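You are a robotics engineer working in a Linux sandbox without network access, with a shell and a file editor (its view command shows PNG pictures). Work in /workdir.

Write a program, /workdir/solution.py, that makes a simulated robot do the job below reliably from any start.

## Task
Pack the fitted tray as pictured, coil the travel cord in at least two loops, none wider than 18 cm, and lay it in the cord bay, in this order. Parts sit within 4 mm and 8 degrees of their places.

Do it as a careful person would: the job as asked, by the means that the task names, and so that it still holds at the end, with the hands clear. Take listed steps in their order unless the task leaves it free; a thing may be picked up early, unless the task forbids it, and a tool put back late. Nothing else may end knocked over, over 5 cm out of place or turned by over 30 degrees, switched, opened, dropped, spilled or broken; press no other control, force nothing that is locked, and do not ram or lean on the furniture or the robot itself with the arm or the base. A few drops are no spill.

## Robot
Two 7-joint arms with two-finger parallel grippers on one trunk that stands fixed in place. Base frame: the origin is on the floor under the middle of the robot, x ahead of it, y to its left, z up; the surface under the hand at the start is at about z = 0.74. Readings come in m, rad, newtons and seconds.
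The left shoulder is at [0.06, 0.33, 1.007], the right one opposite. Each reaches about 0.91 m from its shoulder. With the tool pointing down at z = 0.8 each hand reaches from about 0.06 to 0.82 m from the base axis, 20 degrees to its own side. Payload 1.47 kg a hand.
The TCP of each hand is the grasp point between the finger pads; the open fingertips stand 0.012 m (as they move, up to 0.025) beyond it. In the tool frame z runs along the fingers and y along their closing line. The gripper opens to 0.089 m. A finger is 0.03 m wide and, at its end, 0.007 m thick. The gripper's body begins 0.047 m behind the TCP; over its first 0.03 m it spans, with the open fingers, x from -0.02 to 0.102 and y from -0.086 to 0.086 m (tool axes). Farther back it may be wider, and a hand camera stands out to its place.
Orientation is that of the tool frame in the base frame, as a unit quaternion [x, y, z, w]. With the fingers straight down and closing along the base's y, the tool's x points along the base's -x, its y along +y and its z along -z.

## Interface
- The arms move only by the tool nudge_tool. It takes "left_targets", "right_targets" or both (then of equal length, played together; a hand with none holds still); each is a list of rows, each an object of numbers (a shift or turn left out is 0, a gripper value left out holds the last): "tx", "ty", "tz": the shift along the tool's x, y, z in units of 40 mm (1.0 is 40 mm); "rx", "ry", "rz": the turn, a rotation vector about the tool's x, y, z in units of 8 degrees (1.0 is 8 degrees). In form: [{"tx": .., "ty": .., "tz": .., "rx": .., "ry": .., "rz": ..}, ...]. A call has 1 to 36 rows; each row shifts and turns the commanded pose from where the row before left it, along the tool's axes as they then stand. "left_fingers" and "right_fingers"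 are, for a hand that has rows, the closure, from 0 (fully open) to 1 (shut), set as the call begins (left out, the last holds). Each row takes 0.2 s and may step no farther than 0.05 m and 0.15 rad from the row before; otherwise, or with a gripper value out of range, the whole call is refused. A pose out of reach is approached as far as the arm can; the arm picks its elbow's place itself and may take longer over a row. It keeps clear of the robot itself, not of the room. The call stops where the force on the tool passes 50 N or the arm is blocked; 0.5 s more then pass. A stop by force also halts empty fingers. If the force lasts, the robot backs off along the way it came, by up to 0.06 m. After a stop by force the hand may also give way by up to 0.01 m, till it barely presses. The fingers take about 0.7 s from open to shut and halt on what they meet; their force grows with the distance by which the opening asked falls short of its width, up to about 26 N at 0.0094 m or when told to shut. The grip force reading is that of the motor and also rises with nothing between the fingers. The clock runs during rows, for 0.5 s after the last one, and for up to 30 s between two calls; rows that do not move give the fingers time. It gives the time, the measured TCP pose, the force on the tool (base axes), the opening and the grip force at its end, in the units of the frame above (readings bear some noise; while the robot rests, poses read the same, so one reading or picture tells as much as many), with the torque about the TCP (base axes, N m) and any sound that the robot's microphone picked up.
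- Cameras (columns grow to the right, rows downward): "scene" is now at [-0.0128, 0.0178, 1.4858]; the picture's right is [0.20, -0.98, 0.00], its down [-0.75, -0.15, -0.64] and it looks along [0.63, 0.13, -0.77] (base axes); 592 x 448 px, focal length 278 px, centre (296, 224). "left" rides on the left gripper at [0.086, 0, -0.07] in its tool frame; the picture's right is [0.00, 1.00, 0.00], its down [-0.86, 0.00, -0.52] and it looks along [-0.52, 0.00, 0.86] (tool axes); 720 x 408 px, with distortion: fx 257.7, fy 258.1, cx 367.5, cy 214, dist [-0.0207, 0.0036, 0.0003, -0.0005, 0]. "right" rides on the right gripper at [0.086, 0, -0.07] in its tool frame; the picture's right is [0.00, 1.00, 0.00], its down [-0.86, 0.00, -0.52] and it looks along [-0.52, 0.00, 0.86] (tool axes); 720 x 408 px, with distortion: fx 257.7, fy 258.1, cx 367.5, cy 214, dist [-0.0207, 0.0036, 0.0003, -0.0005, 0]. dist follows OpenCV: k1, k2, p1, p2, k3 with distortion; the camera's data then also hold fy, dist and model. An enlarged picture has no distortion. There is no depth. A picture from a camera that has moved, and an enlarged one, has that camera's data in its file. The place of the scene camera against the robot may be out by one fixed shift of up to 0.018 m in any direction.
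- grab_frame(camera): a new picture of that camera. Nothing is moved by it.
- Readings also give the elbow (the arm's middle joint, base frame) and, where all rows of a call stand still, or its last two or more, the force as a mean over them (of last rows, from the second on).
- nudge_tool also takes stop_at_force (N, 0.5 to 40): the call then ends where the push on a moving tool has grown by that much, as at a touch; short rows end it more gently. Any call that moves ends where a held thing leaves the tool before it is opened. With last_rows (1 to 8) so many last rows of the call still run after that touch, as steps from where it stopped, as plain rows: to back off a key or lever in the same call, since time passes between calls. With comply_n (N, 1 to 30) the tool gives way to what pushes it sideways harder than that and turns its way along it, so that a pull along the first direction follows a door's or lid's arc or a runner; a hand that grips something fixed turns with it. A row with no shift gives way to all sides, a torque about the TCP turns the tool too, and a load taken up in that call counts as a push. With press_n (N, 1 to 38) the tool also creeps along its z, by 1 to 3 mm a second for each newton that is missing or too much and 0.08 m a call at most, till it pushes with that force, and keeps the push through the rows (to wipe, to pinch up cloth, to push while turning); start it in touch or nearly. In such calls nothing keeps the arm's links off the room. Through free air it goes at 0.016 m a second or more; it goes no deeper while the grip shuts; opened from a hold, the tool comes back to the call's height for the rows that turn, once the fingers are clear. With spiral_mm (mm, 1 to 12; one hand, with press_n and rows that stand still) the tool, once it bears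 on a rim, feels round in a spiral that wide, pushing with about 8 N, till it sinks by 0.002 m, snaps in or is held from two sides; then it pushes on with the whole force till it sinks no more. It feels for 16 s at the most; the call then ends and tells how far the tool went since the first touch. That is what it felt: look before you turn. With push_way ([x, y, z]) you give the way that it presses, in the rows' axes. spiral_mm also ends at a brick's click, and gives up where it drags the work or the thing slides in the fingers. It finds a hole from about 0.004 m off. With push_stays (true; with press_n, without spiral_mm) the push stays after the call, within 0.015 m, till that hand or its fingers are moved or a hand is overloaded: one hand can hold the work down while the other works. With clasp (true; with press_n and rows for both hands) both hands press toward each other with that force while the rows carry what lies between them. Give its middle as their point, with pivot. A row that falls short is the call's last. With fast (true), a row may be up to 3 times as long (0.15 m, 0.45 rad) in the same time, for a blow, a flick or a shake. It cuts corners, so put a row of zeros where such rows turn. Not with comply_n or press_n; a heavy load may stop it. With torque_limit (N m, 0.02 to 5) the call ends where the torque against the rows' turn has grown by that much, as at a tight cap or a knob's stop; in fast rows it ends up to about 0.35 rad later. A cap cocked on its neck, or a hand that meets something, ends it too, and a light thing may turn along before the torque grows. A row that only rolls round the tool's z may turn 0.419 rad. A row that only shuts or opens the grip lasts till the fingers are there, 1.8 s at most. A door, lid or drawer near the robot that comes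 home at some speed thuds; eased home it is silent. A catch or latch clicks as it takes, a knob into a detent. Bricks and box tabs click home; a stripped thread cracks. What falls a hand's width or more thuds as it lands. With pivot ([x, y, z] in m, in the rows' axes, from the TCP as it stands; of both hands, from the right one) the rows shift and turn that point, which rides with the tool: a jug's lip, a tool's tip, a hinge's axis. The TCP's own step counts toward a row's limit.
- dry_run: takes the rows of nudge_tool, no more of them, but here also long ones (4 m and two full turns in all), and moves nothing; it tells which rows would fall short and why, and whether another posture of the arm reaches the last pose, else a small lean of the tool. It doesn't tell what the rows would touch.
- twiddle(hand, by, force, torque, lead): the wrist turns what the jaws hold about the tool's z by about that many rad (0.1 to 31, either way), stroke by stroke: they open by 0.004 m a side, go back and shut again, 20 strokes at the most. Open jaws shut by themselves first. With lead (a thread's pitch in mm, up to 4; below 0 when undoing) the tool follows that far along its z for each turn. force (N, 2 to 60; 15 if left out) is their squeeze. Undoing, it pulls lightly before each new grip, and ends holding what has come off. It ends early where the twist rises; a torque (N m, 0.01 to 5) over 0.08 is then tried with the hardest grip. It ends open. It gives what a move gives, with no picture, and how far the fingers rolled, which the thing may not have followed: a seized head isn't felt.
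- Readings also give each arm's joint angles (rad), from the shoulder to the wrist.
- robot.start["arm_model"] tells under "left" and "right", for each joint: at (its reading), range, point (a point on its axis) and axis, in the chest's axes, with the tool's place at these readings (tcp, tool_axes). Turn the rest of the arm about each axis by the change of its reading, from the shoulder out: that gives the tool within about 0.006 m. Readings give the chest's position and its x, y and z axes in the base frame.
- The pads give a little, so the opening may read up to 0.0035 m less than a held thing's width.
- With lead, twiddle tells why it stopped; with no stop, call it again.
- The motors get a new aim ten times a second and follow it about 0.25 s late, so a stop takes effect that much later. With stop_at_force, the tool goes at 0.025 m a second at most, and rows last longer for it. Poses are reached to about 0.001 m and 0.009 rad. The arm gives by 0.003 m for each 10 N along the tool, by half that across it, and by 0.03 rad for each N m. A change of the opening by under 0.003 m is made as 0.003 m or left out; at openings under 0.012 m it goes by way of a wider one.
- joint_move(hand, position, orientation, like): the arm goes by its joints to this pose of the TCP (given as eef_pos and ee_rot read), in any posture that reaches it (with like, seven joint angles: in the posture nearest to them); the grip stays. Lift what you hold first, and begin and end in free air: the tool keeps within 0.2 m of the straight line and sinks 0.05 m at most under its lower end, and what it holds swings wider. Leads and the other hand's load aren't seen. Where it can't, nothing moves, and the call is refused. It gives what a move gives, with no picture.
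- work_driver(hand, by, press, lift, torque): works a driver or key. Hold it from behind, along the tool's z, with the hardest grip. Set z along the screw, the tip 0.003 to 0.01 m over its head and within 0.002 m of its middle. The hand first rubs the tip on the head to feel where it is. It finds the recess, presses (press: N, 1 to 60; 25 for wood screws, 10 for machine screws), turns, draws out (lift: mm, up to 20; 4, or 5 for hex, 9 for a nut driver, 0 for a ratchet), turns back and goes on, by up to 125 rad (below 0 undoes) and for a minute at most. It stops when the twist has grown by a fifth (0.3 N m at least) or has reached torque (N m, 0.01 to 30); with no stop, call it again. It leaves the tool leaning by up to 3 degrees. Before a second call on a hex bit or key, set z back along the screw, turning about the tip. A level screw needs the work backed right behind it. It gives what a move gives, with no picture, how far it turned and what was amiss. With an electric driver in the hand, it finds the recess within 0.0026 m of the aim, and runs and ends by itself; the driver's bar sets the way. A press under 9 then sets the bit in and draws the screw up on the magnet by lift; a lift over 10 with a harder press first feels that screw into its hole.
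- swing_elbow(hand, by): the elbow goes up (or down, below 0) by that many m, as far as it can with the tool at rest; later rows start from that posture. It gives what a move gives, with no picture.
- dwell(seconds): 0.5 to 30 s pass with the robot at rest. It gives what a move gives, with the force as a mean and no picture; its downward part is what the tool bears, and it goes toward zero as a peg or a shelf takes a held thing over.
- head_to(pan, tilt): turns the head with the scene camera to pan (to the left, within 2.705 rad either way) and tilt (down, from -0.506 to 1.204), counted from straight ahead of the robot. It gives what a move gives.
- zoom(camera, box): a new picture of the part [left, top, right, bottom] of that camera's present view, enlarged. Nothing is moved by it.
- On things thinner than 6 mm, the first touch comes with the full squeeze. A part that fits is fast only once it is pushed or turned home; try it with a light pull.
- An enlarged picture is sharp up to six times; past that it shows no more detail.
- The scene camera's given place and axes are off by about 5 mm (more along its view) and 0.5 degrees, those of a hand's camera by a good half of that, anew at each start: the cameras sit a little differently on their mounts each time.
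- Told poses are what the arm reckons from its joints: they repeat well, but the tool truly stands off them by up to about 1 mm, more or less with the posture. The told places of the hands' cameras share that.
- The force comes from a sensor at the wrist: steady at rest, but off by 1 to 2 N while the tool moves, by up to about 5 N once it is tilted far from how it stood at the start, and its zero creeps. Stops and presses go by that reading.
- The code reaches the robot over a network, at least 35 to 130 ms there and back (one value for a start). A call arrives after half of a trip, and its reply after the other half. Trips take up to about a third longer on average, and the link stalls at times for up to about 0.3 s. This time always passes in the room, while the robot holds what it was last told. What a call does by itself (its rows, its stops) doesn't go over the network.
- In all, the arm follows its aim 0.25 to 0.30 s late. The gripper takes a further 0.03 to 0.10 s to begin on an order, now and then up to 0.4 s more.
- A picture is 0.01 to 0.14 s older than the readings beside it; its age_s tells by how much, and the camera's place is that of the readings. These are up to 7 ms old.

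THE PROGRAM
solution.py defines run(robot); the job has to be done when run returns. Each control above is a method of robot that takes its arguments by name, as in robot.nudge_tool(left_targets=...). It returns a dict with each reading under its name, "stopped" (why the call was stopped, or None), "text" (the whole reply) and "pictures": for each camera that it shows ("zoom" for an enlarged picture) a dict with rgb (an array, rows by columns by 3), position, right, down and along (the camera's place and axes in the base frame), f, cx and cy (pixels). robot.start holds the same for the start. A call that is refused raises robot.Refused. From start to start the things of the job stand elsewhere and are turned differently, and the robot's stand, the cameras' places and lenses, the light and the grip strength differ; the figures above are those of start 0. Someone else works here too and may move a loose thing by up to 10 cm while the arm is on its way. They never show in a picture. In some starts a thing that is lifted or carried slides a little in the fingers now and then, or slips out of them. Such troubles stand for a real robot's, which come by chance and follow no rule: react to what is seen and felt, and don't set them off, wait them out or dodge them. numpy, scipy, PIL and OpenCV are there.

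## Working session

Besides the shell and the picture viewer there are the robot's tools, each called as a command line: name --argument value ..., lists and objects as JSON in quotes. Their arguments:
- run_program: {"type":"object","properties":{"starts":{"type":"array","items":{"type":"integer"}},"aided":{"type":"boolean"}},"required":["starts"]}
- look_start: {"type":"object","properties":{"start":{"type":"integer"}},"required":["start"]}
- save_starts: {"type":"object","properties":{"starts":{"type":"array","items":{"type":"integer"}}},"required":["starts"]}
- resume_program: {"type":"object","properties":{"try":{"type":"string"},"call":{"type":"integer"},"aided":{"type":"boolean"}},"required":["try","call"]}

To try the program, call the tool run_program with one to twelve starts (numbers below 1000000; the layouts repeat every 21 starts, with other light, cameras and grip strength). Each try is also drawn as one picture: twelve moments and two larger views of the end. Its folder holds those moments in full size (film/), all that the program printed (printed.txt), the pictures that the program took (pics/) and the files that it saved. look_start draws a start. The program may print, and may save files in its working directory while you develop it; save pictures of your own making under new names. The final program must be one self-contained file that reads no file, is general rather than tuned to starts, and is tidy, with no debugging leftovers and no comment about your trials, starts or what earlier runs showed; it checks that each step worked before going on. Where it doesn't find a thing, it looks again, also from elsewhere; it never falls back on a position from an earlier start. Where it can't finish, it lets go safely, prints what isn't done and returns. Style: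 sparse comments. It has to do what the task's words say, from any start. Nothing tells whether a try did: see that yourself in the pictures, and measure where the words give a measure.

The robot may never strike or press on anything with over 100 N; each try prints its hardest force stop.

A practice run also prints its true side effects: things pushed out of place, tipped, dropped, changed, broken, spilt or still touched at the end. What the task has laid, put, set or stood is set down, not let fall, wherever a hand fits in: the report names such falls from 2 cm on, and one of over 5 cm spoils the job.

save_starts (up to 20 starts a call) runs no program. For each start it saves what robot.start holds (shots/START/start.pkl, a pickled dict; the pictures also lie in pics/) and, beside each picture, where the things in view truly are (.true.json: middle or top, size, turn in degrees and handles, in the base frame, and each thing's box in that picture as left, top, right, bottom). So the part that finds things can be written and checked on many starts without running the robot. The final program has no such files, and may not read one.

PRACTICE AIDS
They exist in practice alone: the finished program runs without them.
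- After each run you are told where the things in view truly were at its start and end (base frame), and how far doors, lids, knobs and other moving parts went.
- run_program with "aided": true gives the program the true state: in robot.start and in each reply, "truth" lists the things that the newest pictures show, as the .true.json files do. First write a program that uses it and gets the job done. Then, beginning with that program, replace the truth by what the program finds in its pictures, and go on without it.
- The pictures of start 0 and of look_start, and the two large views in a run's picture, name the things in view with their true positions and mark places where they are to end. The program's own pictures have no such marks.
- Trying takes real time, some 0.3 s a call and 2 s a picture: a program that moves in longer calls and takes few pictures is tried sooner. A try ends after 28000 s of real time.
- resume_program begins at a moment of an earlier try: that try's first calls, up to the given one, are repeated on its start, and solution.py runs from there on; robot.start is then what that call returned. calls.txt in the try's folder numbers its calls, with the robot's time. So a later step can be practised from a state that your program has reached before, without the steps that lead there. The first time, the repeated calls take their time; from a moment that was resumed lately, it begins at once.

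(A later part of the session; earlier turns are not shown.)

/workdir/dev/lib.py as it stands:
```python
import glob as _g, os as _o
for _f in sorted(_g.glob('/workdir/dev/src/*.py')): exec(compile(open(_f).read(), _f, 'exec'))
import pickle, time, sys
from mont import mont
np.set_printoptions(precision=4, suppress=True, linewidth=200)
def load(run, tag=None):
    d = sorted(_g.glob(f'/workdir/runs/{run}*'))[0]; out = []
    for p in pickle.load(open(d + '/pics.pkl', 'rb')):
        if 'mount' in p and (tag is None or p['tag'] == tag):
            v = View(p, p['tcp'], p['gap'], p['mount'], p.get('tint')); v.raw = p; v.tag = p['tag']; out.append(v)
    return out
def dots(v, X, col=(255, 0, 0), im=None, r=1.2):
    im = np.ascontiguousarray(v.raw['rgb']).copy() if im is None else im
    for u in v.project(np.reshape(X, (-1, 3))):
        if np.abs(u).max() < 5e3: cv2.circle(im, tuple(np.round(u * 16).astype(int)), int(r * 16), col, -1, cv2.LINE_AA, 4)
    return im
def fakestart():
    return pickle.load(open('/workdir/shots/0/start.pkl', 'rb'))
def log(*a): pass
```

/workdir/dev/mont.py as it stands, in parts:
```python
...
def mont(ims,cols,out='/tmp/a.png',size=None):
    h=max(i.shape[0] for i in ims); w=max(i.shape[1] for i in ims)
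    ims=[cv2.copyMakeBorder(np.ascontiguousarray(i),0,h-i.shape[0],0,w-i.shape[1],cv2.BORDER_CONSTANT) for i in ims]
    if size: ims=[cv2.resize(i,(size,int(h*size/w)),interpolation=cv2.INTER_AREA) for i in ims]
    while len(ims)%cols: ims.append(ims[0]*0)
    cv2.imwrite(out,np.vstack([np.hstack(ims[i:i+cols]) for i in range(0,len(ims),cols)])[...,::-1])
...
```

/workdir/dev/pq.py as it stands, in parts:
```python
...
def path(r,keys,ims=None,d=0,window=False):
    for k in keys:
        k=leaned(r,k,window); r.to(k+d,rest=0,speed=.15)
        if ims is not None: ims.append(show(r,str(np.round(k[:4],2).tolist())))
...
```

```bash
cd /workdir && for s in runs/051_start* runs/055_start* runs/056_start*; do echo $(basename $s) $(grep -h -m1 -A5 "plan dryer" $s/log.txt | grep -E "plan dryer|gripped|second|SLID" | cut -c1-110 | sed 's/\[0.5[0-9. ]*\]//; s/stopped in//; s/the force.*//'); done
```

```text
051_start12 plan dryer left 0.12 tilt 16 spin 1 #135 gripped dryer left 0.0359 0.0357 [-0.7216 -0.2521 -0.2678] 28.0 #136 second [-0.3 0.3 3.3] [-0. 3.6 -0. ] 0.53 #138
051_start13 plan dryer left 0.43 tilt 16 spin 1 #73 gripped dryer left 0.036 0.0357 [ 0.4992 -0.3288 0.6322] 28.1 #74 second [ 0.2008 0.2125 -0.3585] [-0. -0.2224 -0. ] 0.48 #76
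051_start14
051_start15 plan dryer left 0.43 tilt 16 spin 1 #73 gripped dryer left 0.036 0.0357 [ 0.0381 -0.0916 0.2322] 27.7 #74 second [ 0.2911 0.107 -0.8716] [ 0. -0.0682 0. ] 0.5 #76
051_start16 plan dryer left 0.42 tilt 16 spin 1 #78 gripped dryer left 0.036 0.0357 [-0.0898 0.4968 0.5322] 27.8 #79 second [ 0.2 0.1 -1.2] [ 0. -0.8612 -0. ] 0.47 #81
051_start17 plan dryer left 0.43 tilt 16 spin 1 #78 gripped dryer left 0.036 0.0357 [-0.3676 0.6694 -0.0678] 22.8 #79 second [-0.0436 0.1653 -0.2426] [-0. 0.0457 -0. ] 0.48 #81
051_start18 plan dryer left 0.42 tilt 16 spin 1 #83 gripped dryer left 0.036 0.0357 [-0.0577 0.3128 -0.4678] 27.6 #84 second [0.2982 0.2814 0.1922] [-0. 0.1762 0. ] 0.5 #86
051_start19 plan dryer left 0.56 tilt 14 spin 1 #93 gripped dryer left 0.0361 0.0357 [ 0.2156 0.4726 -0.5513] 25.4 #94 second [-0.2 -0.1 4.1] [ 0. 5.7 -0. ] 0.5 #96
051_start21 plan dryer left 0.43 tilt 16 spin 1 #83 gripped dryer left 0.036 0.0357 [ 0.0079 -0.3611 -0.0678] 28.0 #84 second [ 1.8 0.7 -2.5] [0. 2.5 0. ] 0.38 #86
051_start22 plan dryer left 0.13 tilt 16 spin 1 #73 gripped dryer left 0.036 0.0357 [-0.0016 0.0813 0.8322] 28.3 #74 second [ 1.1 -0. -0.9] [-0. -1.1 0. ] 0.5 #76
051_start23 plan dryer left 0.42 tilt 16 spin 1 #73 gripped dryer left 0.036 0.0357 [-0.2384 0.1901 -0.1678] 27.8 #74 second [-0.2108 0.1127 0.1798] [-0. -0.116 -0. ] 0.52 #76
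051_start24 plan dryer left 0.56 tilt 14 spin 1 #83 gripped dryer left 0.0361 0.0357 [-0.1905 0.4637 0.3487] 27.5 #84 second [ 0.1686 -0.2294 -0.9354] [-0. -0.2103 0. ] 0.5 #86
055_start25 plan dryer left 0.56 tilt 14 spin 1 #78 gripped dryer left 0.036 0.0357 [-0.7816 -0.9312 0.6487] 27.2 #79 second [-0.3496 -0.0553 0.2225] [0. 1.2 0. ] 0.48 #81
055_start26 plan dryer left 0.56 tilt 14 spin 1 #83 gripped dryer left 0.036 0.0357 [-0.1313 0.1548 0.2487] 20.8 #84 second [ 0.3 0.9 -4.3] [-0. 0.7233 -0. ] 0.27 #86
055_start27 plan dryer left 0.43 tilt 16 spin 1 #84 gripped dryer left 0.036 0.0357 [-0.034 0.7188 -0.0678] 27.6 #85 second [0.1096 0.1543 0.2907] [ 0. 0.3997 -0. ] 0.47 #87
055_start28 plan dryer left 0.13 tilt 16 spin 1 #78 gripped dryer left 0.036 0.0357 [0.3983 0.9234 0.6322] 28.4 #79 second [ 0.2 0.1 -1. ] [-0. -0.5039 -0. ] 0.48 #81
055_start29 plan dryer left 0.42 tilt 16 spin 1 #88 gripped dryer left 0.036 0.0357 [-0.3339 0.525 0.5322] 27.9 #89 second [ 1.1 0.2 -0.4] [-0. -0.5716 0. ] 0.47 #91
055_start30 plan dryer left 0.42 tilt 16 spin 1 #73 gripped dryer left 0.0361 0.0357 [-0.0785 0.1959 0.1322] 27.7 #74 second [-0.2 0.1 2.9] [0. 4.8 0. ] 0.54 #76
055_start31 plan dryer left 0.43 tilt 16 spin 1 #73 gripped dryer left 0.036 0.0357 [ 0.0189 -0.4046 0.4322] 27.7 #74 second [-0.3659 0.2151 -0.5203] [-0. 0.0409 -0. ] 0.43 #76
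055_start32 plan dryer left 0.56 tilt 14 spin 1 #88 gripped dryer left 0.036 0.0357 [ 0.2337 -0.2325 -0.7513] 21.2 #89 second [1.4 0.2 0.9] [ 0. 4.6 -0. ] 0.26 #91
055_start33 plan dryer left 0.42 tilt 16 spin 1 #83 gripped dryer left 0.036 0.0357 [0.4811 0.1777 0.0322] 28.1 #84 second [ 2.6 0.6 -1.7] [-0. 4. 0.] 0.38 #86
055_start34 plan dryer left 0.43 tilt 16 spin 1 #73 gripped dryer left 0.036 0.0357 [-0.2706 -0.0202 0.2322] 28.0 #74 second [ 0.0793 0.186 -0.6753] [-0. -0.218 -0. ] 0.55 #76
055_start35 plan dryer left 0.13 tilt 16 spin 1 #83 gripped dryer left 0.036 0.0357 [-0.7886 0.0312 0.1322] 27.8 #84 second [ 0.2381 0.2617 -0.2155] [ 0. -0.2813 -0. ] 0.5 #86
055_start36 plan dryer left 0.13 tilt 16 spin 1 #78 gripped dryer left 0.036 0.0357 [-0.0998 0.4855 0.2322] 28.2 #79 second [ 0. 0.3 -1.1] [-0. -0.8127 0. ] 0.51 #81
056_start37 plan dryer left 0.12 tilt 16 spin 1 #78 gripped dryer left 0.036 0.0357 [0.1616 0.6162 0.2322] 21.9 #79 SLID dryer row 28 ..
056_start38 plan dryer left 0.43 tilt 16 spin 1 #78 gripped dryer left 0.036 0.0357 [-0.9484 -0.032 -0.1678] 28.1 #79 second [ 1. 0.1 -1.4] [ 0. -0.8847 -0. ] 0.49 #81
056_start39 plan dryer left 0.12 tilt 16 spin 1 #83 gripped dryer left 0.036 0.0357 [ 0.347 0.2701 -0.3678] 28.4 #84 second [ 1.9 0. -1.7] [ 0. -1.6 -0. ] 0.48 #86
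056_start40
056_start42
056_start43 plan dryer left 0.13 tilt 16 spin 1 #73 gripped dryer left 0.0361 0.0357 [-0.6714 0.5829 0.0322] 22.6 #74 SLID dryer row 28 ..
056_start44 plan dryer left 0.42 tilt 16 spin 1 #73 gripped dryer left 0.036 0.0357 [ 0.442 -0.7242 0.2322] 27.6 #74 second [-0.1 0.2 -1. ] [-0. -0.3898 -0. ] 0.44 #76
056_start45 plan dryer left 0.56 tilt 14 spin 1 #78 gripped dryer left 0.036 0.0357 [-0.6356 -0.0864 0.1487] 21.0 #79 SLID dryer row 30 ..
056_start46 plan dryer left 0.56 tilt 14 spin 1 #83 gripped dryer left 0.0356 0.0357 [-0.4691 -0.4407 -0.2513] 21.2 #84 SLID dryer row 29 ..
056_start47 plan dryer left 0.56 tilt 14 spin 1 #83 gripped dryer left 0.036 0.0357 [0.2023 0.4916 0.0487] 26.8 #84 second [-0.3579 -0.0707 -0.0195] [-0. 1.1 -0. ] 0.53 #86
056_start48
056_start49 plan dryer left 0.13 tilt 16 spin 1 #98 gripped dryer left 0.0359 0.0357 [ 0.1779 -0.2185 0.0322] 27.6 #99 second [-0.0644 0.0903 -0.5974] [-0. -0.4282 -0. ] 0.51 #101
```

```bash
cd /workdir && cat dev/mont.py; sed -n 1,104p dev/src/40_parts.py; cat > dev/t_d1.py <<'E'
import sys; sys.path.insert(0,'/workdir/dev')
from lib import *
ims=[]
for run,idx in (('055_start25',(79,80)),('055_start26',(84,85)),('055_start32',(89,90)),('056_start37',(83,84))):
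    vs=load(run)
    for i in idx: ims.append(cv2.resize(np.ascontiguousarray(vs[i].raw['rgb']),(560,317)))
cv2.imwrite('/tmp/a.png',np.concatenate([np.concatenate(ims[i:i+2],1) for i in range(0,8,2)])[...,::-1])
E
python3 dev/t_d1.py
```

```text
import sys,pickle,cv2,numpy as np
def mont(ims,cols,out='/tmp/a.png',size=None):
    h=max(i.shape[0] for i in ims); w=max(i.shape[1] for i in ims)
    ims=[cv2.copyMakeBorder(np.ascontiguousarray(i),0,h-i.shape[0],0,w-i.shape[1],cv2.BORDER_CONSTANT) for i in ims]
    if size: ims=[cv2.resize(i,(size,int(h*size/w)),interpolation=cv2.INTER_AREA) for i in ims]
    while len(ims)%cols: ims.append(ims[0]*0)
    cv2.imwrite(out,np.vstack([np.hstack(ims[i:i+cols]) for i in range(0,len(ims),cols)])[...,::-1])
if __name__=='__main__':
    P=pickle.load(open(sys.argv[1]+'/pics.pkl','rb'))
    sel=eval(sys.argv[2]); 
    if isinstance(sel,str): sel=[i for i,p in enumerate(P) if p['tag'].startswith(sel)]
    print([(i,P[i]['tag']) for i in sel])
    mont([P[i]['rgb'] for i in sel],int(sys.argv[3]),size=int(sys.argv[4]) if len(sys.argv)>4 else None)
# ---------------------------------------------------------------- the parts

def loft(levels, a, b=None, power=2.0, corners=40):
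    """Convex pieces between rounded sections along z, from millimetres."""
    angle = np.arange(corners) * 2 * np.pi / corners
    circle = np.c_[np.cos(angle), np.sin(angle)]
    sections = [np.c_[np.sign(circle) * np.abs(circle) ** (2 / e) * [x, y], np.full(corners, z)] / 1000
                for z, x, y, e in np.broadcast(levels, a, a if b is None else b, power)]
    return [np.r_[low, high] for low, high in zip(sections, sections[1:])]


def laid(pieces, way, at=(0, 0, 0)):
    """The same pieces with their z along a level direction."""
    axes = np.array([np.cross(UP, way), UP, way])
    return [piece @ axes + at for piece in pieces]


HANDLE_WAY = yawed(np.radians(-101.3))[:, 0]
SHAPES = {
    "diffuser": loft([0, 13, 18, 28.5, 36.5, 56], [40, 40, 37, 29.2, 25.5, 25.5]),
    "nozzle": loft([0, 15.5, 27.7, 35.6, 44.4, 54], [25.5, 25.5, 27.2, 27.6, 28, 28],
                   [25.5, 25.5, 20, 15.5, 10.4, 7.5], [2, 2, 2.3, 2.55, 2.7, 3]),
    "adapter": loft([0, 38.5], 19, 16, 12) + loft([38.5, 40], [19, 17.8], [16, 14.8], 12),
    "spray": loft([0, 49.3], 14) + loft([49.3, 58], 10.3) + loft([58, 69.7], 5.6),
    "cap": loft([0, 22.6, 24], [14, 14, 12.55]),
    "brush": laid(loft([-75, -71, 7], [5, 8, 8]) + loft([7, 73], 15.7), vec(1, 0, 0), 0.0155 * UP),
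    "dryer": laid(loft([0, 3, 10, 20, 32, 60, 80, 100, 120, 140, 162],
                       [8.5, 16.8, 24, 29.9, 34.5, 36.6, 33.6, 28.9, 25.1, 21.9, 20.7]), vec(1, 0, 0))
    + laid(loft([25, 52, 100, 119, 120, 136], [16.8, 17.8, 16.4, 13.1, 6.5, 5], [14, 14.8, 13.9, 12.7, 7.9, 4], 2.8),
           HANDLE_WAY, (0.054, 0, 0)),
    "plug": laid(loft([-34, -15.3, -13, 10.6, 13.3, 17.9], [5.4, 6.9, 9.6, 13.4, 16.9, 16.3],
                      [5.2, 7, 7.8, 9, 9, 9]), vec(1, 0, 0)),
}
MIDDLES = {name: np.concatenate(pieces).mean(0) for name, pieces in SHAPES.items()}


def frame(p, R):
    T = np.eye(4)
    T[:3, :3], T[:3, 3] = R, p
    return T


def moved(T, points):
    return points @ T[:3, :3].T + T[:3, 3]


def placed(name, T):
    return [moved(T, piece) for piece in SHAPES[name]]


def outline(view, pieces, step):
    """Points that make up the silhouette of the pieces, and its outward normals in the picture."""
    hulls = []
    for piece in pieces:
        uv = view.project(piece)
        ring = cv2.convexHull(uv.astype(np.float32), returnPoints=False)[:, 0]
        ring = np.r_[ring, ring[0]]
        sides = np.diff(uv[ring], axis=0)
        normals = unit(sides)[:, ::-1] * [1, -1]
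        hulls.append((piece[ring], np.r_[0, np.linalg.norm(sides, axis=1).cumsum()], normals,
                      (uv[ring[1:]] * normals).sum(1)))
    points, ways = [], []
    for corners, length, normals, _ in hulls:
        s = np.arange(step / 2, length[-1], max(step, length[-1] / 400))
        points.append(np.array([np.interp(s, length, c) for c in corners.T]).T)
        ways.append(normals[np.searchsorted(length, s) - 1])
    points, ways = np.concatenate(points), np.concatenate(ways)
    beyond = view.project(points) + 0.6 * ways
    free = np.all([(beyond @ normals.T - level).max(1) > 0 for _, _, normals, level in hulls], 0)
    return points[free], ways[free]


def fit_shape(name, T, views, spread, reaches, about=None, hidden=(), above=0):
    """The pose near T at which the shape's silhouette meets the edges, and the share that does.

    spread: how far it may shift (m) and turn (rad) along the axes of the frame about; reaches in mm."""
    about = frame(T[:3, 3], np.eye(3)) if about is None else about
    free = np.flatnonzero(spread)
    images = [masked(view, hidden) for view in views]
    inside = np.linalg.solve(about, T)

    def pose(x):
        change = np.zeros(6)
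        change[free] = x
        return about @ frame(change[:3], turn(change[3:])) @ inside

    def gather(x, reach):
        marks, now = [], pose(x)
        for view, image in zip(views, images):
            scale = view.scale(now[:3, 3]) / 1000
            points, normals = outline(view, placed(name, now), max(2.5, 2 * scale))
            seen = np.isfinite(sample(image, view.project(points))[:, 0]) & (points[:, 2] > above)
            if seen.sum() > 5:
                uv, normals = view.project(points[seen]), normals[seen]
                offsets = find_edges(image, uv, normals, max(1.5, reach * scale))
                marks.append((view, moved(np.linalg.inv(now), points[seen]), uv + offsets[:, None] * normals,
                              normals / max(scale, 0.7)))
        return lambda y: np.concatenate([np.zeros(0)] + [
            ((view.project(moved(pose(y), points)) - uv) * normals).sum(1) for view, points, uv, normals in marks])

    x, share = settle(np.zeros(len(free)), np.array(spread)[free], gather, reaches)
    return pose(x), share
```

View /tmp/a.png

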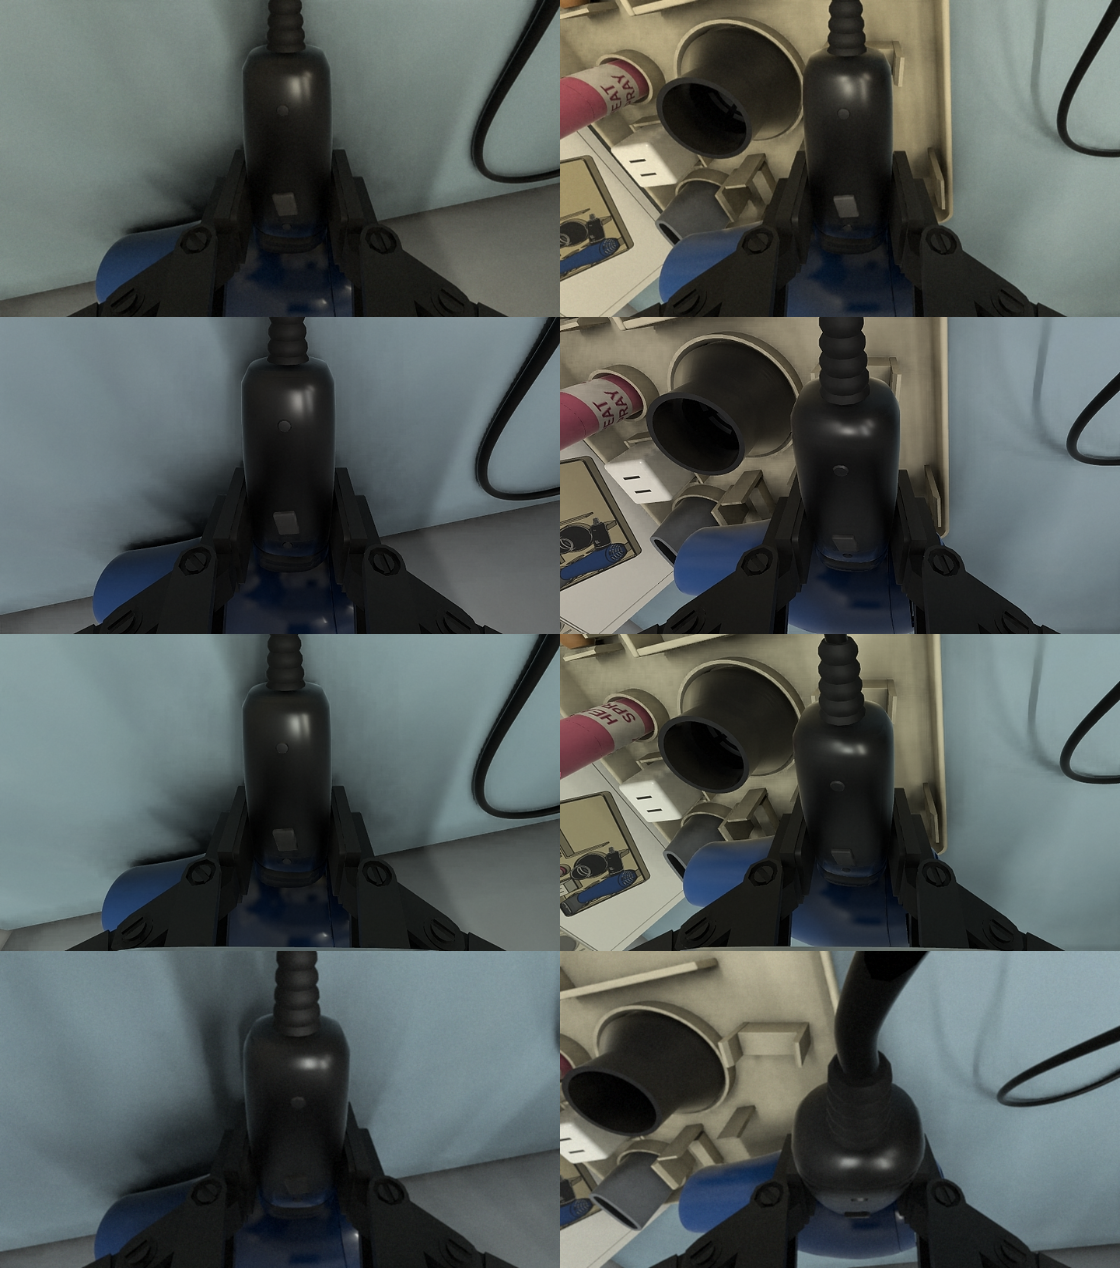

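```bash
cd /workdir && echo "== 40"; grep -n -A40 -m1 "plan cap" runs/056_start40/log.txt | cut -c1-200; echo "== 42"; grep -n -A22 -m1 "plan brush" runs/056_start42/log.txt | cut -c1-200; echo "== 48"; grep -n -A22 -m1 "plan nozzle" runs/056_start48/log.txt | cut -c1-200
```

```text
== 40
105:plan cap right 0.87 tilt 15 spin -15 [ 0.6359 -0.0377  0.745 ] #67
106-confirm cap [ 0.4 -3.4  0. ] 0.0 0.88 0.98 #68
107-gripped cap right 0.0 0.028 [-0.0932 -0.2564  0.2282] 15.1 #68
108-search cap [ 0.6593 -0.4152  0.74  ] [0. 0. 1.] [0.79 0.74 0.28] #72
109-search cap [ 0.6577 -0.4045  0.754 ] [ 0.1 -1.   0. ] [0.78 0.59 0.33] #76
110-examined cap [ 0.659  -0.4218  0.754 ] [ 0.1 -1.   0. ] [[0.658, -0.415, 0.752], 0, 85.0] #76
111-seated? cap [-107.7 -510.   -57.6] 0.0 #76
112-plan cap right 3.38 tilt 1 spin -4 [ 0.5838 -0.3323  0.754 ] #76
113-confirm cap [-0.3885 -0.3391  0.    ] 1.4 0.91 0.98 #77
114-gripped cap right 0.0276 0.028 [-0.2102 -0.1814 -0.5323] 28.1 #77
115-first [-0.2 -0.2  1. ] [-0.     -0.3849 -0.    ] 0.76 #78
116-carried lift 0.0 0.0276 [0.2 0.1 0.1] #78
117-second [-0.3544  0.0311  0.2997] [-0.    -0.095 -0.   ] 0.72 #79
118-down [-0.2546  0.1153 -0.5011] [0.2 0.  0.5] #79
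119-search cap [ 0.5825 -0.3547  0.754 ] [0.1 1.  0. ] [0.83 0.73] #82
120-examined cap [ 0.5839 -0.3374  0.754 ] [0.1 1.  0. ] [[0.583, -0.343, 0.752], 0, 79.0] #82
121-seated? cap [-182.8 -425.7  -57.6] 0.0 #82
122-plan cap right 1.82 tilt 34 spin 45 [ 0.5841 -0.2796  0.74  ] #82
123-confirm cap [-0.2573  0.0232  0.    ] -3.5 0.85 0.92 #83
124-gripped cap right 0.028 0.028 [-0.4962 -0.0239 -0.7426] 27.8 #83
125-first [ 0.1211 -0.049   0.0493] [-0.      0.5222 -0.    ] 0.38 #84
126-carried lift 0.009 0.028 [0.2 0.  1. ] #84
127-second [-0.1287 -0.0131 -0.209 ] [-0.     -0.0874  0.    ] 0.52 #85
128-down [0.4 0.2 3.1] [0.  0.2 1.4] #85
129-search cap [ 0.5897 -0.2883  0.754 ] [-0.68  0.74  0.  ] [0.77 0.51] #88
130-examined cap [ 0.5852 -0.2834  0.754 ] [ 0.68 -0.74 -0.  ] [[0.582, -0.28, 0.754], 90, -140.0] #88
131-seated? cap [-181.6 -371.6  -57.6] 0.0 #88
132-plan cap right 1.24 tilt 34 spin -45 [ 0.5843 -0.2096  0.74  ] #88
133-confirm cap [-0.4  1.4  0. ] -1.6 0.84 1.0 #89
134-gripped cap right 0.0276 0.028 [ 0.158  -0.0724  0.1574] 28.0 #89
135-first [0.8 0.1 1. ] [-0.  5.  0.] 0.53 #90
136-carried lift 0.009 0.0276 [1.6 0.  0.2] #90
137-second [-2.3 -0.1 -0.3] [ 0. -3. -0.] 0.72 #91
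138-down [ 0.1 -0.5 -1.7] [1.4 0.3 0.5] #91
139-search cap [ 0.5844 -0.1985  0.754 ] [-0. -1.  0.] [0.78 0.68 0.01] #95
140-examined cap [ 0.5843 -0.2052  0.754 ] [ 0.  1. -0.] [[0.584, -0.209, 0.752], 0, 94.0] #95
141-seated? cap [-182.5 -293.4  -57.6] 0.0 #95
142-plan cap right 3.07 tilt 1 spin 1 [ 0.5843 -0.2225  0.754 ] #95
143-confirm cap [0.5 2.1 0. ] 1.2 0.89 0.92 #96
144-gripped cap right 0.028 0.028 [-0.4987 -0.1708  0.2677] 27.3 #96
145-first [-0.3 -0.   1.1] [ 0.     -0.5219  0.    ] 0.67 #97
== 42
105:plan brush right 1.08 tilt 12 spin -5 [0.7103 0.0141 0.745 ] #66
106-confirm brush [-0.3599 -0.0884  0.    ] 0.1 0.88 0.94 #67
107-gripped brush right 0.0156 0.016 [-0.7161 -0.6094 -0.7558] 28.0 #67
108-first [ 0.2358 -0.1177  0.7989] [-0.      0.7667 -0.    ] 0.72 #68
109-carried lift 0.028 0.0156 [ 0.3  0.2 -0.3] #68
110-second [ 1.3  0.1 -0.4] [ 0.   2.9 -0. ] 0.38 #69
111-down [ 1.1 -0.3 27.1] [0.  0.  0.7] #69
112-down [ 2.9  0.1 26.7] [0.2 0.2 0.2] #69
113-down [ 1.3  2.5 26.6] [ 0.3 -0.1  0.5] #69
114-down [-1.5  3.  26.6] [-0.1 -0.4  0.9] #69
115-down [-3.   0.1 26.1] [ 0.2 -0.1  0.6] #69
116-down [-1.9 -2.8 25.5] [ 0.1 -0.2  0.5] #69
117-down [ 1.6 -2.6 25.3] [ 0.2 -0.2  1. ] #69
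118-down [ 0.1  0.3 25.8] [-0.1 -0.3  0.3] #69
119-refit tray [-29.6  76.2 141. ] 0.79 #74
120-confirm brush [2.8 0.8 0. ] 0.3 0.13 0.51 #74
121-TRUEAT brush [0.711, 0.011, 0.778] 23 -89.0 #74
122-refit tray [-0.0039  0.3225 -0.2887] 0.77 #78
123-search brush [0.7108 0.0187 0.7511] [ 0.15 -0.29  0.95] [ 0.35  0.04  0.09  0.4  -0.01] #78
124-search brush [0.7216 0.0183 0.745 ] [0. 0. 1.] [0.43 0.19] #82
125-search brush [0.7175 0.0049 0.745 ] [0. 0. 1.] [0.31 0.04] #85
126-via park: joint_move was refused: it found no way there; nothing moved #86
127-glance: joint_move was refused: it found no way there; nothing moved #86
== 48
32:plan nozzle right 3.62 tilt 54 spin 12 [0.5858 0.0119 0.745 ] #25
33-confirm nozzle [ 0.1047 -0.3501  0.    ] 1.7 0.88 0.92 #26
34-gripped nozzle right 0.0506 0.056 [0.0293 0.2774 0.0839] 25.6 #26
35-first [-0.0419 -0.5259  0.497 ] [-0.     -0.2861  0.    ] 0.75 #27
36-confirm nozzle [0.087  0.1933 0.    ] -0.9 0.89 0.82 #31
37-confirm adapter [ 0.1163 -0.1667  0.    ] -0.2 0.99 0.88 #31
38-confirm spray [-0.0909 -0.303   0.    ] 0.0 0.83 0.9 #31
39-confirm cap [-0.2026 -0.1908  0.    ] 0.0 0.94 0.86 #31
40-confirm brush [ 0.0213 -0.6797  0.    ] 0.0 0.85 0.76 #31
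41-seated? nozzle [ 206.2 -443.    -5. ] -41.5 #31
42-plan nozzle right 3.65 tilt 54 spin 11 [0.5858 0.0119 0.745 ] #31
43-confirm nozzle [-0.0825  0.0248  0.    ] 0.5 0.88 0.9 #32
44-gripped nozzle right 0.0506 0.056 [ 0.3414 -0.111  -0.0161] 25.9 #32
45-first [-0.0796 -0.4716  0.5085] [ 0.     -0.3115 -0.    ] 0.75 #33
46-confirm nozzle [-0.2356  0.1005  0.    ] -1.4 0.89 0.8 #37
47-confirm adapter [-0.3639  0.1983  0.    ] 0.3 0.99 0.89 #37
48-confirm spray [-0.0233  0.2946  0.    ] 0.0 0.83 0.87 #37
49-confirm cap [0.1181 0.2362 0.    ] 0.0 0.94 0.84 #37
50-confirm brush [-0.0759  0.2495  0.    ] -0.0 0.85 0.79 #37
51-seated? nozzle [ 205.9 -442.9   -5. ] -42.4 #37
52-plan nozzle right 3.61 tilt 54 spin 12 [0.5858 0.0119 0.745 ] #37
53-confirm nozzle [ 0.7018 -0.5155  0.    ] 1.3 0.88 0.9 #38
54-gripped nozzle right 0.0506 0.056 [ 0.0786  0.4897 -0.2161] 25.7 #38
```

```bash
cd /workdir && echo "== 44"; grep -n -A40 -m1 "PACKED" runs/056_start44/log.txt | cut -c1-200; echo "== 49"; grep -n -A44 -m1 "plan adapter" runs/056_start49/log.txt | grep -v "confirm \(spray\|cap\|brush\)" | cut -c1-200
```

```text
== 44
119:PACKED at call 264 #78
120-via park: joint_move was refused: it found no way there; nothing moved #82
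121-glance: joint_move was refused: it found no way there; nothing moved #82
122-via park: joint_move was refused: it found no way there; nothing moved #82
123-glance: joint_move was refused: it found no way there; nothing moved #82
124-plug at [-0.4511 -0.4541  0.749 ] -85.0 0.35 #83
125-trace 0.52 0.38 end [-0.4384 -0.4774  0.7417] -90.0 -85.0 #83
126-plug [-1.1 -2.3  0. ] 0.22 #84
127-TROUBLE the plug has been moved 286 #84
128-plug at [-0.4398 -0.4613  0.749 ] -104.0 0.38 #88
129-trace 0.52 0.38 end [-0.4389 -0.4702  0.7407] -90.0 -104.0 #88
130-plug [ 0.9 -1.1  0. ] 0.11 #89
131-TROUBLE the plug has been moved 300 #89
132-plug at [-0.4391 -0.4686  0.749 ] -103.0 0.36 #93
133-trace 0.53 0.39 end [-0.4383 -0.4841  0.7427] -90.0 -103.0 #93
134-plug [ 1.5 -0.3  0. ] 0.15 #94
135-TROUBLE the plug has been moved 314 #94
136-via park: joint_move was refused: it found no way there; nothing moved #98
137-glance: joint_move was refused: it found no way there; nothing moved #98
138-via park: joint_move was refused: it found no way there; nothing moved #98
139-glance: joint_move was refused: it found no way there; nothing moved #98
140-plug at [-0.4493 -0.4752  0.749 ] -103.0 0.37 #99
141-trace 0.53 0.39 end [-0.438  -0.4777  0.7439] -90.0 -103.0 #99
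142-plug [3.6 0.3 0. ] 0.3 #100
143-TROUBLE the grip on the plug is wrong 340 #100
144-plug at [-0.4389 -0.4859  0.749 ] -101.0 0.41 #104
145-trace 0.53 0.38 end [-0.4371 -0.4781  0.7417] -90.0 -101.0 #104
146-plug [ 1.2 -1.4  0. ] 0.14 #105
147-TROUBLE the plug has been moved 353 #105
== 49
66:plan adapter right 0.21 tilt 1 spin -17 [0.5861 0.012  0.745 ] #43
67-confirm adapter [ 2.4 -3.8  0. ] 0.4 0.67 0.79 #44
68-gripped adapter right 0.0 0.038 [-0.195  -0.5544  0.3567] 21.9 #44
69-search adapter [ 0.4239 -0.366   0.74  ] [0. 0. 1.] [0.74 0.7  0.57 0.31 0.71 0.64 0.44] #48
70-search adapter [ 0.5477 -0.6173  0.756 ] [ 1. -0.  0.] [0.72 0.7  0.7  0.61 0.68 0.65 0.67] #52
71-examined adapter [ 0.5584 -0.6178  0.756 ] [-1.  0. -0.] [[0.424, -0.366, 0.76], 0, -84.0] #52
72-seated? adapter [-157.1 -812.4  -18.3] -2.6 #52
75-confirm adapter [-2.4  0.   0. ] 2.5 0.96 0.46 #56
76-TRUEAT adapter [0.424, -0.366, 0.76] 0 -84.0 #56
77-search adapter [ 0.5942 -0.4182  0.74  ] [0. 0. 1.] [0.47 0.44] #56
78-seated? adapter [-121.4 -612.9   -5. ] 45.5 #56
79-plan adapter right 0.21 tilt 1 spin -15 [0.5861 0.012  0.745 ] #56
80-confirm adapter [ 2.6 -2.8  0. ] -4.9 0.68 0.85 #57
81-gripped adapter right 0.0 0.038 [-0.3595 -0.4457 -0.3433] 22.6 #57
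82-search adapter [ 0.4179 -0.3458  0.759 ] [ 0.25 -0.97  0.  ] [0.68 0.65 0.63 0.3  0.62 0.61 0.61] #61
83-search adapter [ 0.4237 -0.3663  0.74  ] [0. 0. 1.] [0.68 0.64 0.43 0.6  0.63 0.6  0.38] #64
84-examined adapter [ 0.4237 -0.3663  0.7692] [0. 0. 1.] [[0.424, -0.366, 0.76], 0, -84.0] #64
85-seated? adapter [-291.9 -560.9   -5. ] 6.0 #64
86-plan adapter left 0.82 tilt 24 spin -6 [0.7155 0.1946 0.745 ] #64
87-confirm adapter [ 0.2 -1.2  0. ] 0.2 0.96 1.0 #65
88-gripped adapter left 0.0318 0.032 [ 0.4844 -0.504  -0.1945] 28.1 #65
89-first [-0.3291  0.1255 -0.2857] [-0.  -1.6  0. ] 0.9 #66
90-carried lift 0.031 0.0318 [ 0.5 -0.4 -1.4] #66
91-second [ 0.3696 -0.0544 -0.4974] [-0.     -0.2744 -0.    ] 0.85 #67
92-down [ 0.5721 -0.1762  0.1001] [ 0.2 -0.5 -0.7] #67
93-refit tray [-0.1  0.1  1.1] 0.76 #69
94-confirm adapter [ 0.4981 -0.0072  0.    ] 0.4 0.7 1.0 #69
95-seated? adapter [ 0.6729 -0.2086 -0.    ] 0.3 #69
96-search spray [ 0.5344 -0.1621  0.74  ] [0. 0. 1.] [0.61 0.26] #73
97-seated? spray [-180.8 -300.    -5. ] 0.0 #73
98-plan spray left 0.34 tilt 1 spin 0 [0.7153 0.1378 0.745 ] #73
100-gripped spray left 0.0278 0.028 [-0.3835 -0.7919  0.7677] 27.8 #74
101-first [-0.8303 -0.0349 -0.115 ] [-0.  -1.6  0. ] 0.28 #75
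102-carried lift 0.026 0.0278 [ 0.2 -0.4 -0.4] #75
103-second [ 0.3737  0.0704 -0.1561] [0.     0.4966 0.    ] 0.32 #76
104-down [ 0.5666 -0.2304 -0.0904] [-0.1 -0.1  0.7] #76
105-refit tray [0.1168 0.074  0.1665] 0.7 #78
107-seated? spray [ 1.1  0.1 -0. ] 0.0 #78
110-seated? cap [-313.8 -294.5  -54.3] 0.0 #82
```

```bash
cd /workdir && cat dev/src/60_trace.py; cat > dev/t_tr.py <<'E'
import sys; sys.path.insert(0,'/workdir/dev')
from lib import *
run,tag=sys.argv[1:3]; idx=eval(sys.argv[3])
vs=load(run,tag); d=sorted(_g.glob(f'/workdir/runs/{run}*'))[0] if False else None
import glob; d=sorted(glob.glob(f'/workdir/runs/{run}*'))[0]
c=np.load(f'{d}/trace_{tag}.npy'); print(len(vs))
mont([dots(vs[i],c) for i in idx],2,size=640)
E
python3 dev/t_tr.py 056_start44 a0 "[0,1,2,3]"
```

```text
# ---------------------------------------------------------------- tracing the cord

CORD_LENGTH = 1.10
CORD_STEP = 0.01
UNSEEN = 0.45
# A search's breadth and grain, the usual bend, the price of height, the grey that counts as black,
# the worth of a broad black patch, and its box in the tray's frame.
Search = collections.namedtuple("Search", "beam grain curl weight dark patch box")
LOOSE = Search(1200, vec(2, 2, 3, 150, 150) / 1000, 0, 3.5, 0.36, UNSEEN, vec((-0.5, -0.9, 0), (0.3, 0.5, 0.79)))
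LIFTED = LOOSE._replace(beam=2500, weight=0.2, box=vec((-0.5, -0.9, 0), (0.3, 0.5, 0.83)))
COILED = Search(3000, vec(2.5, 2.5, 5, 180, 300) / 1000, 0.15, 2.0, 0.3, 0.6, vec((-0.16, -0.22, 0), (0.065, 0.01, 0.8)))


def cord_evidence(view, search, hidden):
    """Per pixel: 1 on thin black lines, about a half where it cannot be told, else 0."""
    grey = view.rgb.mean(2)
    width = view.f * 0.005 / max(view.p[2] - FLOOR, 0.1)
    ground = cv2.morphologyEx(grey, cv2.MORPH_CLOSE, disc(2.2 * width))
    black = np.clip(2 - grey / np.median(grey) / search.dark, 0, 1)
    thin = np.clip((0.85 - grey / (ground + 1)) / 0.45, 0, 1)
    evidence = black * np.maximum(thin, search.patch)
    evidence[view.gripper() | view.cover(hidden)] = UNSEEN
    return cv2.GaussianBlur(evidence.astype(np.float32), (0, 0), 0.25 * width)


def doubt(seen):
    return 3 * ((1 - seen) ** 2).mean(0)


def trace_cord(views, maps, root, way, tray, search, length):
    """The cord's middle line from its root on, by a beam search over all views; with its support."""
    beam = search.beam
    widths = [view.f * 0.0035 / (view.p[2] - FLOOR) for view in views]
    bends = np.array(list(itertools.product(np.arange(-4, 5) * 0.09, np.arange(-2, 3) * 0.11)))
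    shifts = box_points(*[np.arange(-3, 4) * 0.002] * 3)
    paths = (root + shifts)[:, None]
    angles = np.tile([heading(way), np.arcsin(way[2])], (len(paths), 1))
    last, cost, support = np.zeros((len(paths), 2)), 2e4 * (shifts ** 2).sum(1), np.zeros((len(paths), 0))
    for n in range(int(round(length / CORD_STEP))):
        odd = bends - [search.curl * (n > 12), 0]
        a = angles[:, None] + bends
        step = CORD_STEP * np.stack([np.cos(a[..., 0]) * np.cos(a[..., 1]),
                                     np.sin(a[..., 0]) * np.cos(a[..., 1]), np.sin(a[..., 1])], -1)
        ends = paths[:, -1, None] + step
        seen = np.array([sample(m, v.project(np.stack([ends, ends - step / 2])), UNSEEN).mean(0)
                         for m, v in zip(maps, views)])
        at = to_tray(tray, ends)
        height = at[..., 2] - np.where((np.abs(at[..., :2]) < TRAY_HALF).all(-1), FLOOR, TABLE) - 0.0025
        prior = (cost[:, None] + 2 * ((odd ** 2).sum(1) + ((bends - last[:, None]) ** 2).sum(-1))
                 + search.weight * np.abs(height) + 150 * np.maximum(-0.002 - height, 0)
                 + 100 * np.abs(at - np.clip(at, *search.box)).sum(-1))
        picks = np.argsort((prior + doubt(seen)).ravel())[:8 * beam]
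        cells = np.c_[ends.reshape(-1, 3)[picks], a.reshape(-1, 2)[picks]] / search.grain
        picks = picks[np.sort(np.unique(cells.round() @ 1009.0 ** np.arange(5), return_index=True)[1])]
        i, j = np.unravel_index(picks[:3 * beam], prior.shape)
        seen = seen[:, i, j]
        if paths.shape[1] > 12:
            for k, view in enumerate(views):  # pixels that the path already explains count less
                old, new = view.project(paths[:, :-10]), view.project(ends[i, j])[:, None]
                near = np.clip(((old[i] - new) ** 2).sum(-1).argmin(1), 1, old.shape[1] - 2)
                along, off = unit(old[i, near + 1] - old[i, near - 1]), new[:, 0] - old[i, near]
                off -= along * np.clip((off * along).sum(1), -2 * widths[k], 2 * widths[k])[:, None]
                seen[k] *= np.clip(np.linalg.norm(off, axis=1) / widths[k], 0.55, 1)
        total = prior[i, j] + doubt(seen)
        keep = np.argsort(total)[:beam]
        i, j, cost = i[keep], j[keep], total[keep]
        paths, angles, last = np.concatenate([paths[i], ends[i, j, None]], 1), a[i, j], bends[j]
        support = np.c_[support[i], seen.mean(0)[keep]]
    return paths[0], support[0]


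def covered(views, points):
    """Which of these points lie behind something black in all views that show them."""
    marks = []
    for view in views:
        grey = view.rgb.mean(2)
        marks.append(sample(np.where(view.gripper(), np.nan, grey / np.median(grey)).astype(np.float32), view.project(points)))
    return ~(np.array(marks) > 0.45).any(0) & np.isfinite(marks).any(0)


def headings(cord):
    return np.degrees(np.unwrap(heading(np.gradient(cord, axis=0))))


def loop_widths(cord):
    """The widths of the whole turns that the cord makes round its middle, counted back from its end."""
    angle = np.unwrap(heading(cord - cord[len(cord) // 5:].mean(0)))
    turns = np.abs(angle - angle[-1]) // (2 * np.pi)
    loops = [cord[turns == n, :2] for n in range(int(turns.max()))]
    return [np.linalg.norm(loop[:, None] - loop, axis=2).max() for loop in loops]


27
```

View /tmp/a.png

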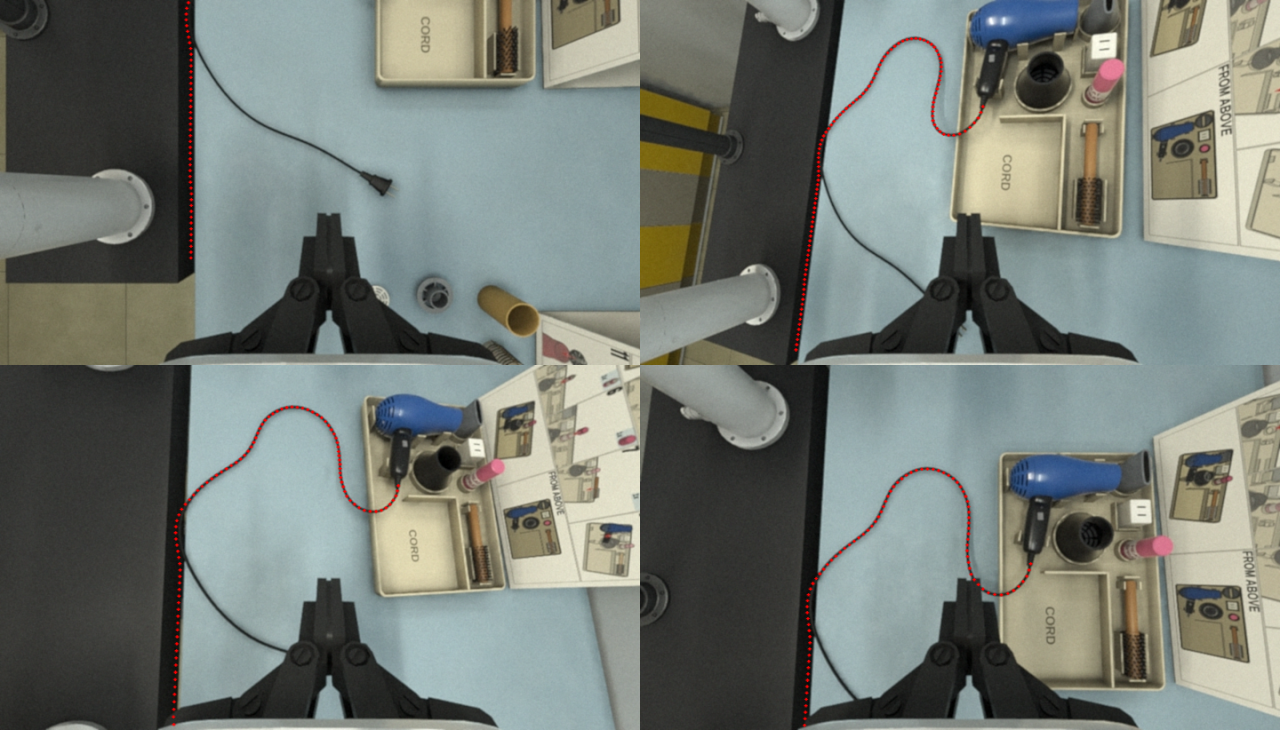

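```bash
cd /workdir && grep -A70 -m1 "PACKED" runs/056_start49/log.txt | grep -v "^stroke None\|^confirm\|^seated" | cut -c1-210; for s in 38 39 47; do echo == $s; grep -A70 -m1 "PACKED" runs/056_start$s/log.txt | grep "^trace\|^touch\|^lead\|^strays\|^coiled\|TROUBLE\|^tuck" | cut -c1-210; done; grep -h "^plug at" runs/05[1-6]*/log.txt | awk '{print $(NF-1)}' | sort -n | tr '\n' ' '; cat dev/cw.py
```

```text
PACKED at call 324 #103
plug at [-0.1197 -0.3509  0.749 ] -32.0 0.42 #109
trace 0.68 0.44 end [-0.1521 -0.3304  0.7417] -29.0 -32.0 #109
plug [ 0.6834 -0.3692  0.    ] 0.76 #110
plug at [ 0.0655 -0.3956  0.749 ] 15.0 0.44 #112
plug [-0.2453  0.5223  0.    ] 0.89 #113
plug at [-0.3358 -0.2111  0.749 ] -126.0 0.69 #117
trace 0.68 0.55 end [-0.317  -0.1832  0.7461] 234.0 234.0 [0.6089] [0.0539] [ 0.3478 -0.0386  0.7431] [-121.1] [81.5] #117
shift [ 0.0077 -0.0185 -0.    ] #117
plug [ 0.3785 -0.3689  0.    ] 0.83 #118
plug at [-0.3235 -0.2152  0.749 ] -124.0 0.69 #122
trace 0.67 0.55 end [-0.3076 -0.1873  0.7449] 234.0 236.0 [0.6169] [0.0439] [ 0.3477 -0.0466  0.7449] [-118.5] [76.4] #122
touch 0.7406 #122
pinch 0.0056 4.2 #122
work 0.0088 0 #122
pinch 0.0048 17.9 #122
work 0.008 0 #122
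pinch 0.0048 23.4 #122
lower [-215.1  -92.1  785.   185.2] [[67, -15, 25], [38, -12, 32]] #124
lower [-214.9  -73.7  777.   185.2] [[31, 4, 27], [2, 0, 31]] #126
touch 0.7404 #128
pinch 0.0059 20.6 #128
work 0.014 0.2 #128
pinch 0.0063 15.6 #128
work 0.02 -0.2 #128
pinch 0.0063 19.3 #128
work 0.014 0 #128
pinch 0.0056 28.2 #128
work 0.0088 0 #128
pinch 0.0063 20.2 #128
work 0.026 0.3 #128
pinch 0.0052 28.3 #128
lead [33.   4.  17.7] 15 0.0048 #130
strays 0 #131
refit tray [-0.9  0.7 -1.4] 0.86 #136
coiled? 0.84 0.53 turns 2.22 [0.1651 0.1613] z 0.761 0.774 [-0.0645 -0.1591  0.7568] out 0.0241 80 #136
tuck [ 0.1 -0.1  0.8 91.1] 0.026 [ 0.2 -0.   5.9] 0.0048 #136
refit tray [ 1.9 -0.2  7.4] 0.84 #140
coiled? 0.84 0.5 turns 2.26 [0.1495 0.1628] z 0.759 0.777 [-0.0683 -0.1627  0.7564] out 0.0022 40 #140
tuck [ 0.  -0.1  0.8 90. ] 0.05 [0.1971 0.4389 0.4856] 0.0044 #140
refit tray [-0.7 -0.  -2.9] 0.82 #144
coiled? 0.87 0.52 turns 2.22 [0.1684 0.1638] z 0.765 0.781 [-0.0789 -0.1504  0.7487] out 0.0097 26 #144
tuck [-0.0198 -0.1917  0.7946 -0.3468] 0.026 [-0.6  2.6 -0. ] 0.007 #144
refit tray [-0.8 -6.4  0.5] 0.82 #148
coiled? 0.86 0.46 turns 2.21 [0.1771 0.1636] z 0.764 0.778 [-0.0798 -0.1417  0.7493] out 0.0128 82 #148
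tuck [ 0.1 -0.1  0.8 85.7] 0.026 [-0.7  0.7  3.9] 0.0078 #148
refit tray [ 5.9 -0.6 19.8] 0.8 #152
coiled? 0.85 0.58 turns 2.22 [0.1742 0.1632] z 0.766 0.782 [-0.0844 -0.144   0.7484] out 0.014 69 #152
== 38
trace 0.7 0.5 end [-0.1604 -0.3273  0.7429] -33.0 -32.0 #87
trace 0.7 0.52 end [-0.3186 -0.1821  0.746 ] 235.0 234.0 [0.6089] [0.0539] [ 0.3477 -0.04    0.7439] [-123.2] [86.7] #95
trace 0.69 0.52 end [-0.3057 -0.1949  0.7494] 240.0 236.0 [0.6289] [0.0439] [ 0.351  -0.0567  0.7455] [-112.9] [86.7] #100
touch 0.7404 #100
touch 0.7401 #106
lead [25.9  3.6 15.3] 16 0.0045 #108
strays 0 #109
coiled? 0.86 0.53 turns 2.23 [0.1551 0.1667] z 0.755 0.782 [-0.0678 -0.1638  0.7504] out 0.0071 82 #114
tuck [ 0.  -0.1  0.8 88.7] 0.026 [-0.4626  0.6905  0.6856] 0.004 #114
coiled? 0.87 0.56 turns 2.26 [0.1619 0.1627] z 0.752 0.763 [-0.0641 -0.1732  0.7522] out 0.0003 35 #118
== 39
trace 0.67 0.48 end [-0.1539 -0.3323  0.7417] -33.0 -32.0 #94
trace 0.67 0.54 end [-0.3145 -0.1877  0.746 ] 235.0 236.0 [0.6169] [0.0539] [ 0.3511 -0.0952  0.7425] [-123.2] [86.7] #102
TROUBLE joint_move was refused: it found no way there; nothing moved 385 #102
trace 0.66 0.54 end [-0.3101 -0.1813  0.746 ] 235.0 236.0 [0.6229] [0.0459] [ 0.351  -0.0951  0.7422] [-120.7] [81.5] #106
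trace 0.66 0.45 end [-0.2111 -0.4747  0.7428] -13.0 42.0 #113
trace 0.65 0.52 end [-0.3136 -0.1958  0.7472] 245.0 243.0 [0.6448] [0.0559] [ 0.3536 -0.1052  0.7417] [-123.2] [97.] #121
trace 0.65 0.53 end [-0.3083 -0.1814  0.7472] 245.0 242.0 [0.6328] [0.0439] [ 0.3476 -0.0939  0.7417] [-120.7] [91.9] #126
touch 0.7403 #126
touch 0.7405 #132
lead [29.3  4.5 15.3] 16 0.0043 #134
strays 0 #135
coiled? 0.86 0.5 turns 2.25 [0.1651 0.1643] z 0.757 0.785 [-0.0716 -0.1563  0.7462] out 0.0095 81 #140
tuck [ 0.1 -0.1  0.8 86.2] 0.026 [-0.1671 -0.1661  0.5856] 0.004 #140
coiled? 0.89 0.64 turns 2.23 [0.1598 0.1664] z 0.752 0.756 [-0.0764 -0.1582  0.7522] out 0.0009 36 #144
== 47
trace 0.54 0.42 end [-0.1709 -0.3341  0.7417] -23.0 -25.0 #94
trace 0.53 0.4 end [-0.3094 -0.1933  0.7451] 235.0 240.0 [0.6348] [0.0499] [ 0.406  -0.1056  0.744 ] [-115.1] [91.9] #102
touch 0.7404 #102
touch 0.7407 #108
lead [31.4  5.6 19.6] 16 0.0043 #110
strays 0 #111
coiled? 0.82 0.48 turns 2.31 [0.1607 0.1462] z 0.751 0.761 [-0.0405 -0.1703  0.7478] out 0.0001 78 #116
0.25 0.31 0.31 0.31 0.31 0.32 0.32 0.33 0.34 0.35 0.35 0.35 0.35 0.35 0.36 0.36 0.36 0.36 0.37 0.37 0.37 0.37 0.37 0.38 0.38 0.39 0.39 0.4 0.41 0.41 0.41 0.41 0.41 0.42 0.42 0.42 0.42 0.43 0.43 0.43 0.43 0.44 0.44 0.44 0.44 0.45 0.45 0.45 0.46 0.46 0.47 0.47 0.48 0.48 0.49 0.49 0.49 0.49 0.49 0.5 0.5 0.5 0.5 0.51 0.52 0.52 0.52 0.52 0.52 0.53 0.53 0.54 0.55 0.56 0.58 0.58 0.6 0.6 0.61 0.62 0.62 0.63 0.63 0.64 0.64 0.64 0.65 0.65 0.65 0.66 0.66 0.66 0.66 0.66 0.67 0.68 0.69 0.69 0.69 0.7 0.7 0.7 0.71 0.73 from lib import *
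# cw.py RUN tag i0 i1 [cols] [width]
run,tag=sys.argv[1:3]; d=sorted(__import__('glob').glob(f'/workdir/runs/{run}*'))[0]; P=[p for p in pickle.load(open(d+'/pics.pkl','rb')) if p['tag'] in tag.split(',')][int(sys.argv[3]):int(sys.argv[4])]
c=int(sys.argv[5]) if len(sys.argv)>5 else 4; w=int(sys.argv[6]) if len(sys.argv)>6 else 450; ims=[cv2.resize(p['rgb'],(w,w*17//30),interpolation=cv2.INTER_AREA) for p in P]
for i,m in enumerate(ims): cv2.putText(m,str(i+int(sys.argv[3])),(5,15),0,.55,(255,255,0),1)
while len(ims)%c: ims.append(ims[0]*0)
cv2.imwrite('/tmp/a.png',np.vstack([np.hstack(ims[i:i+c]) for i in range(0,len(ims),c)])[...,::-1])
```

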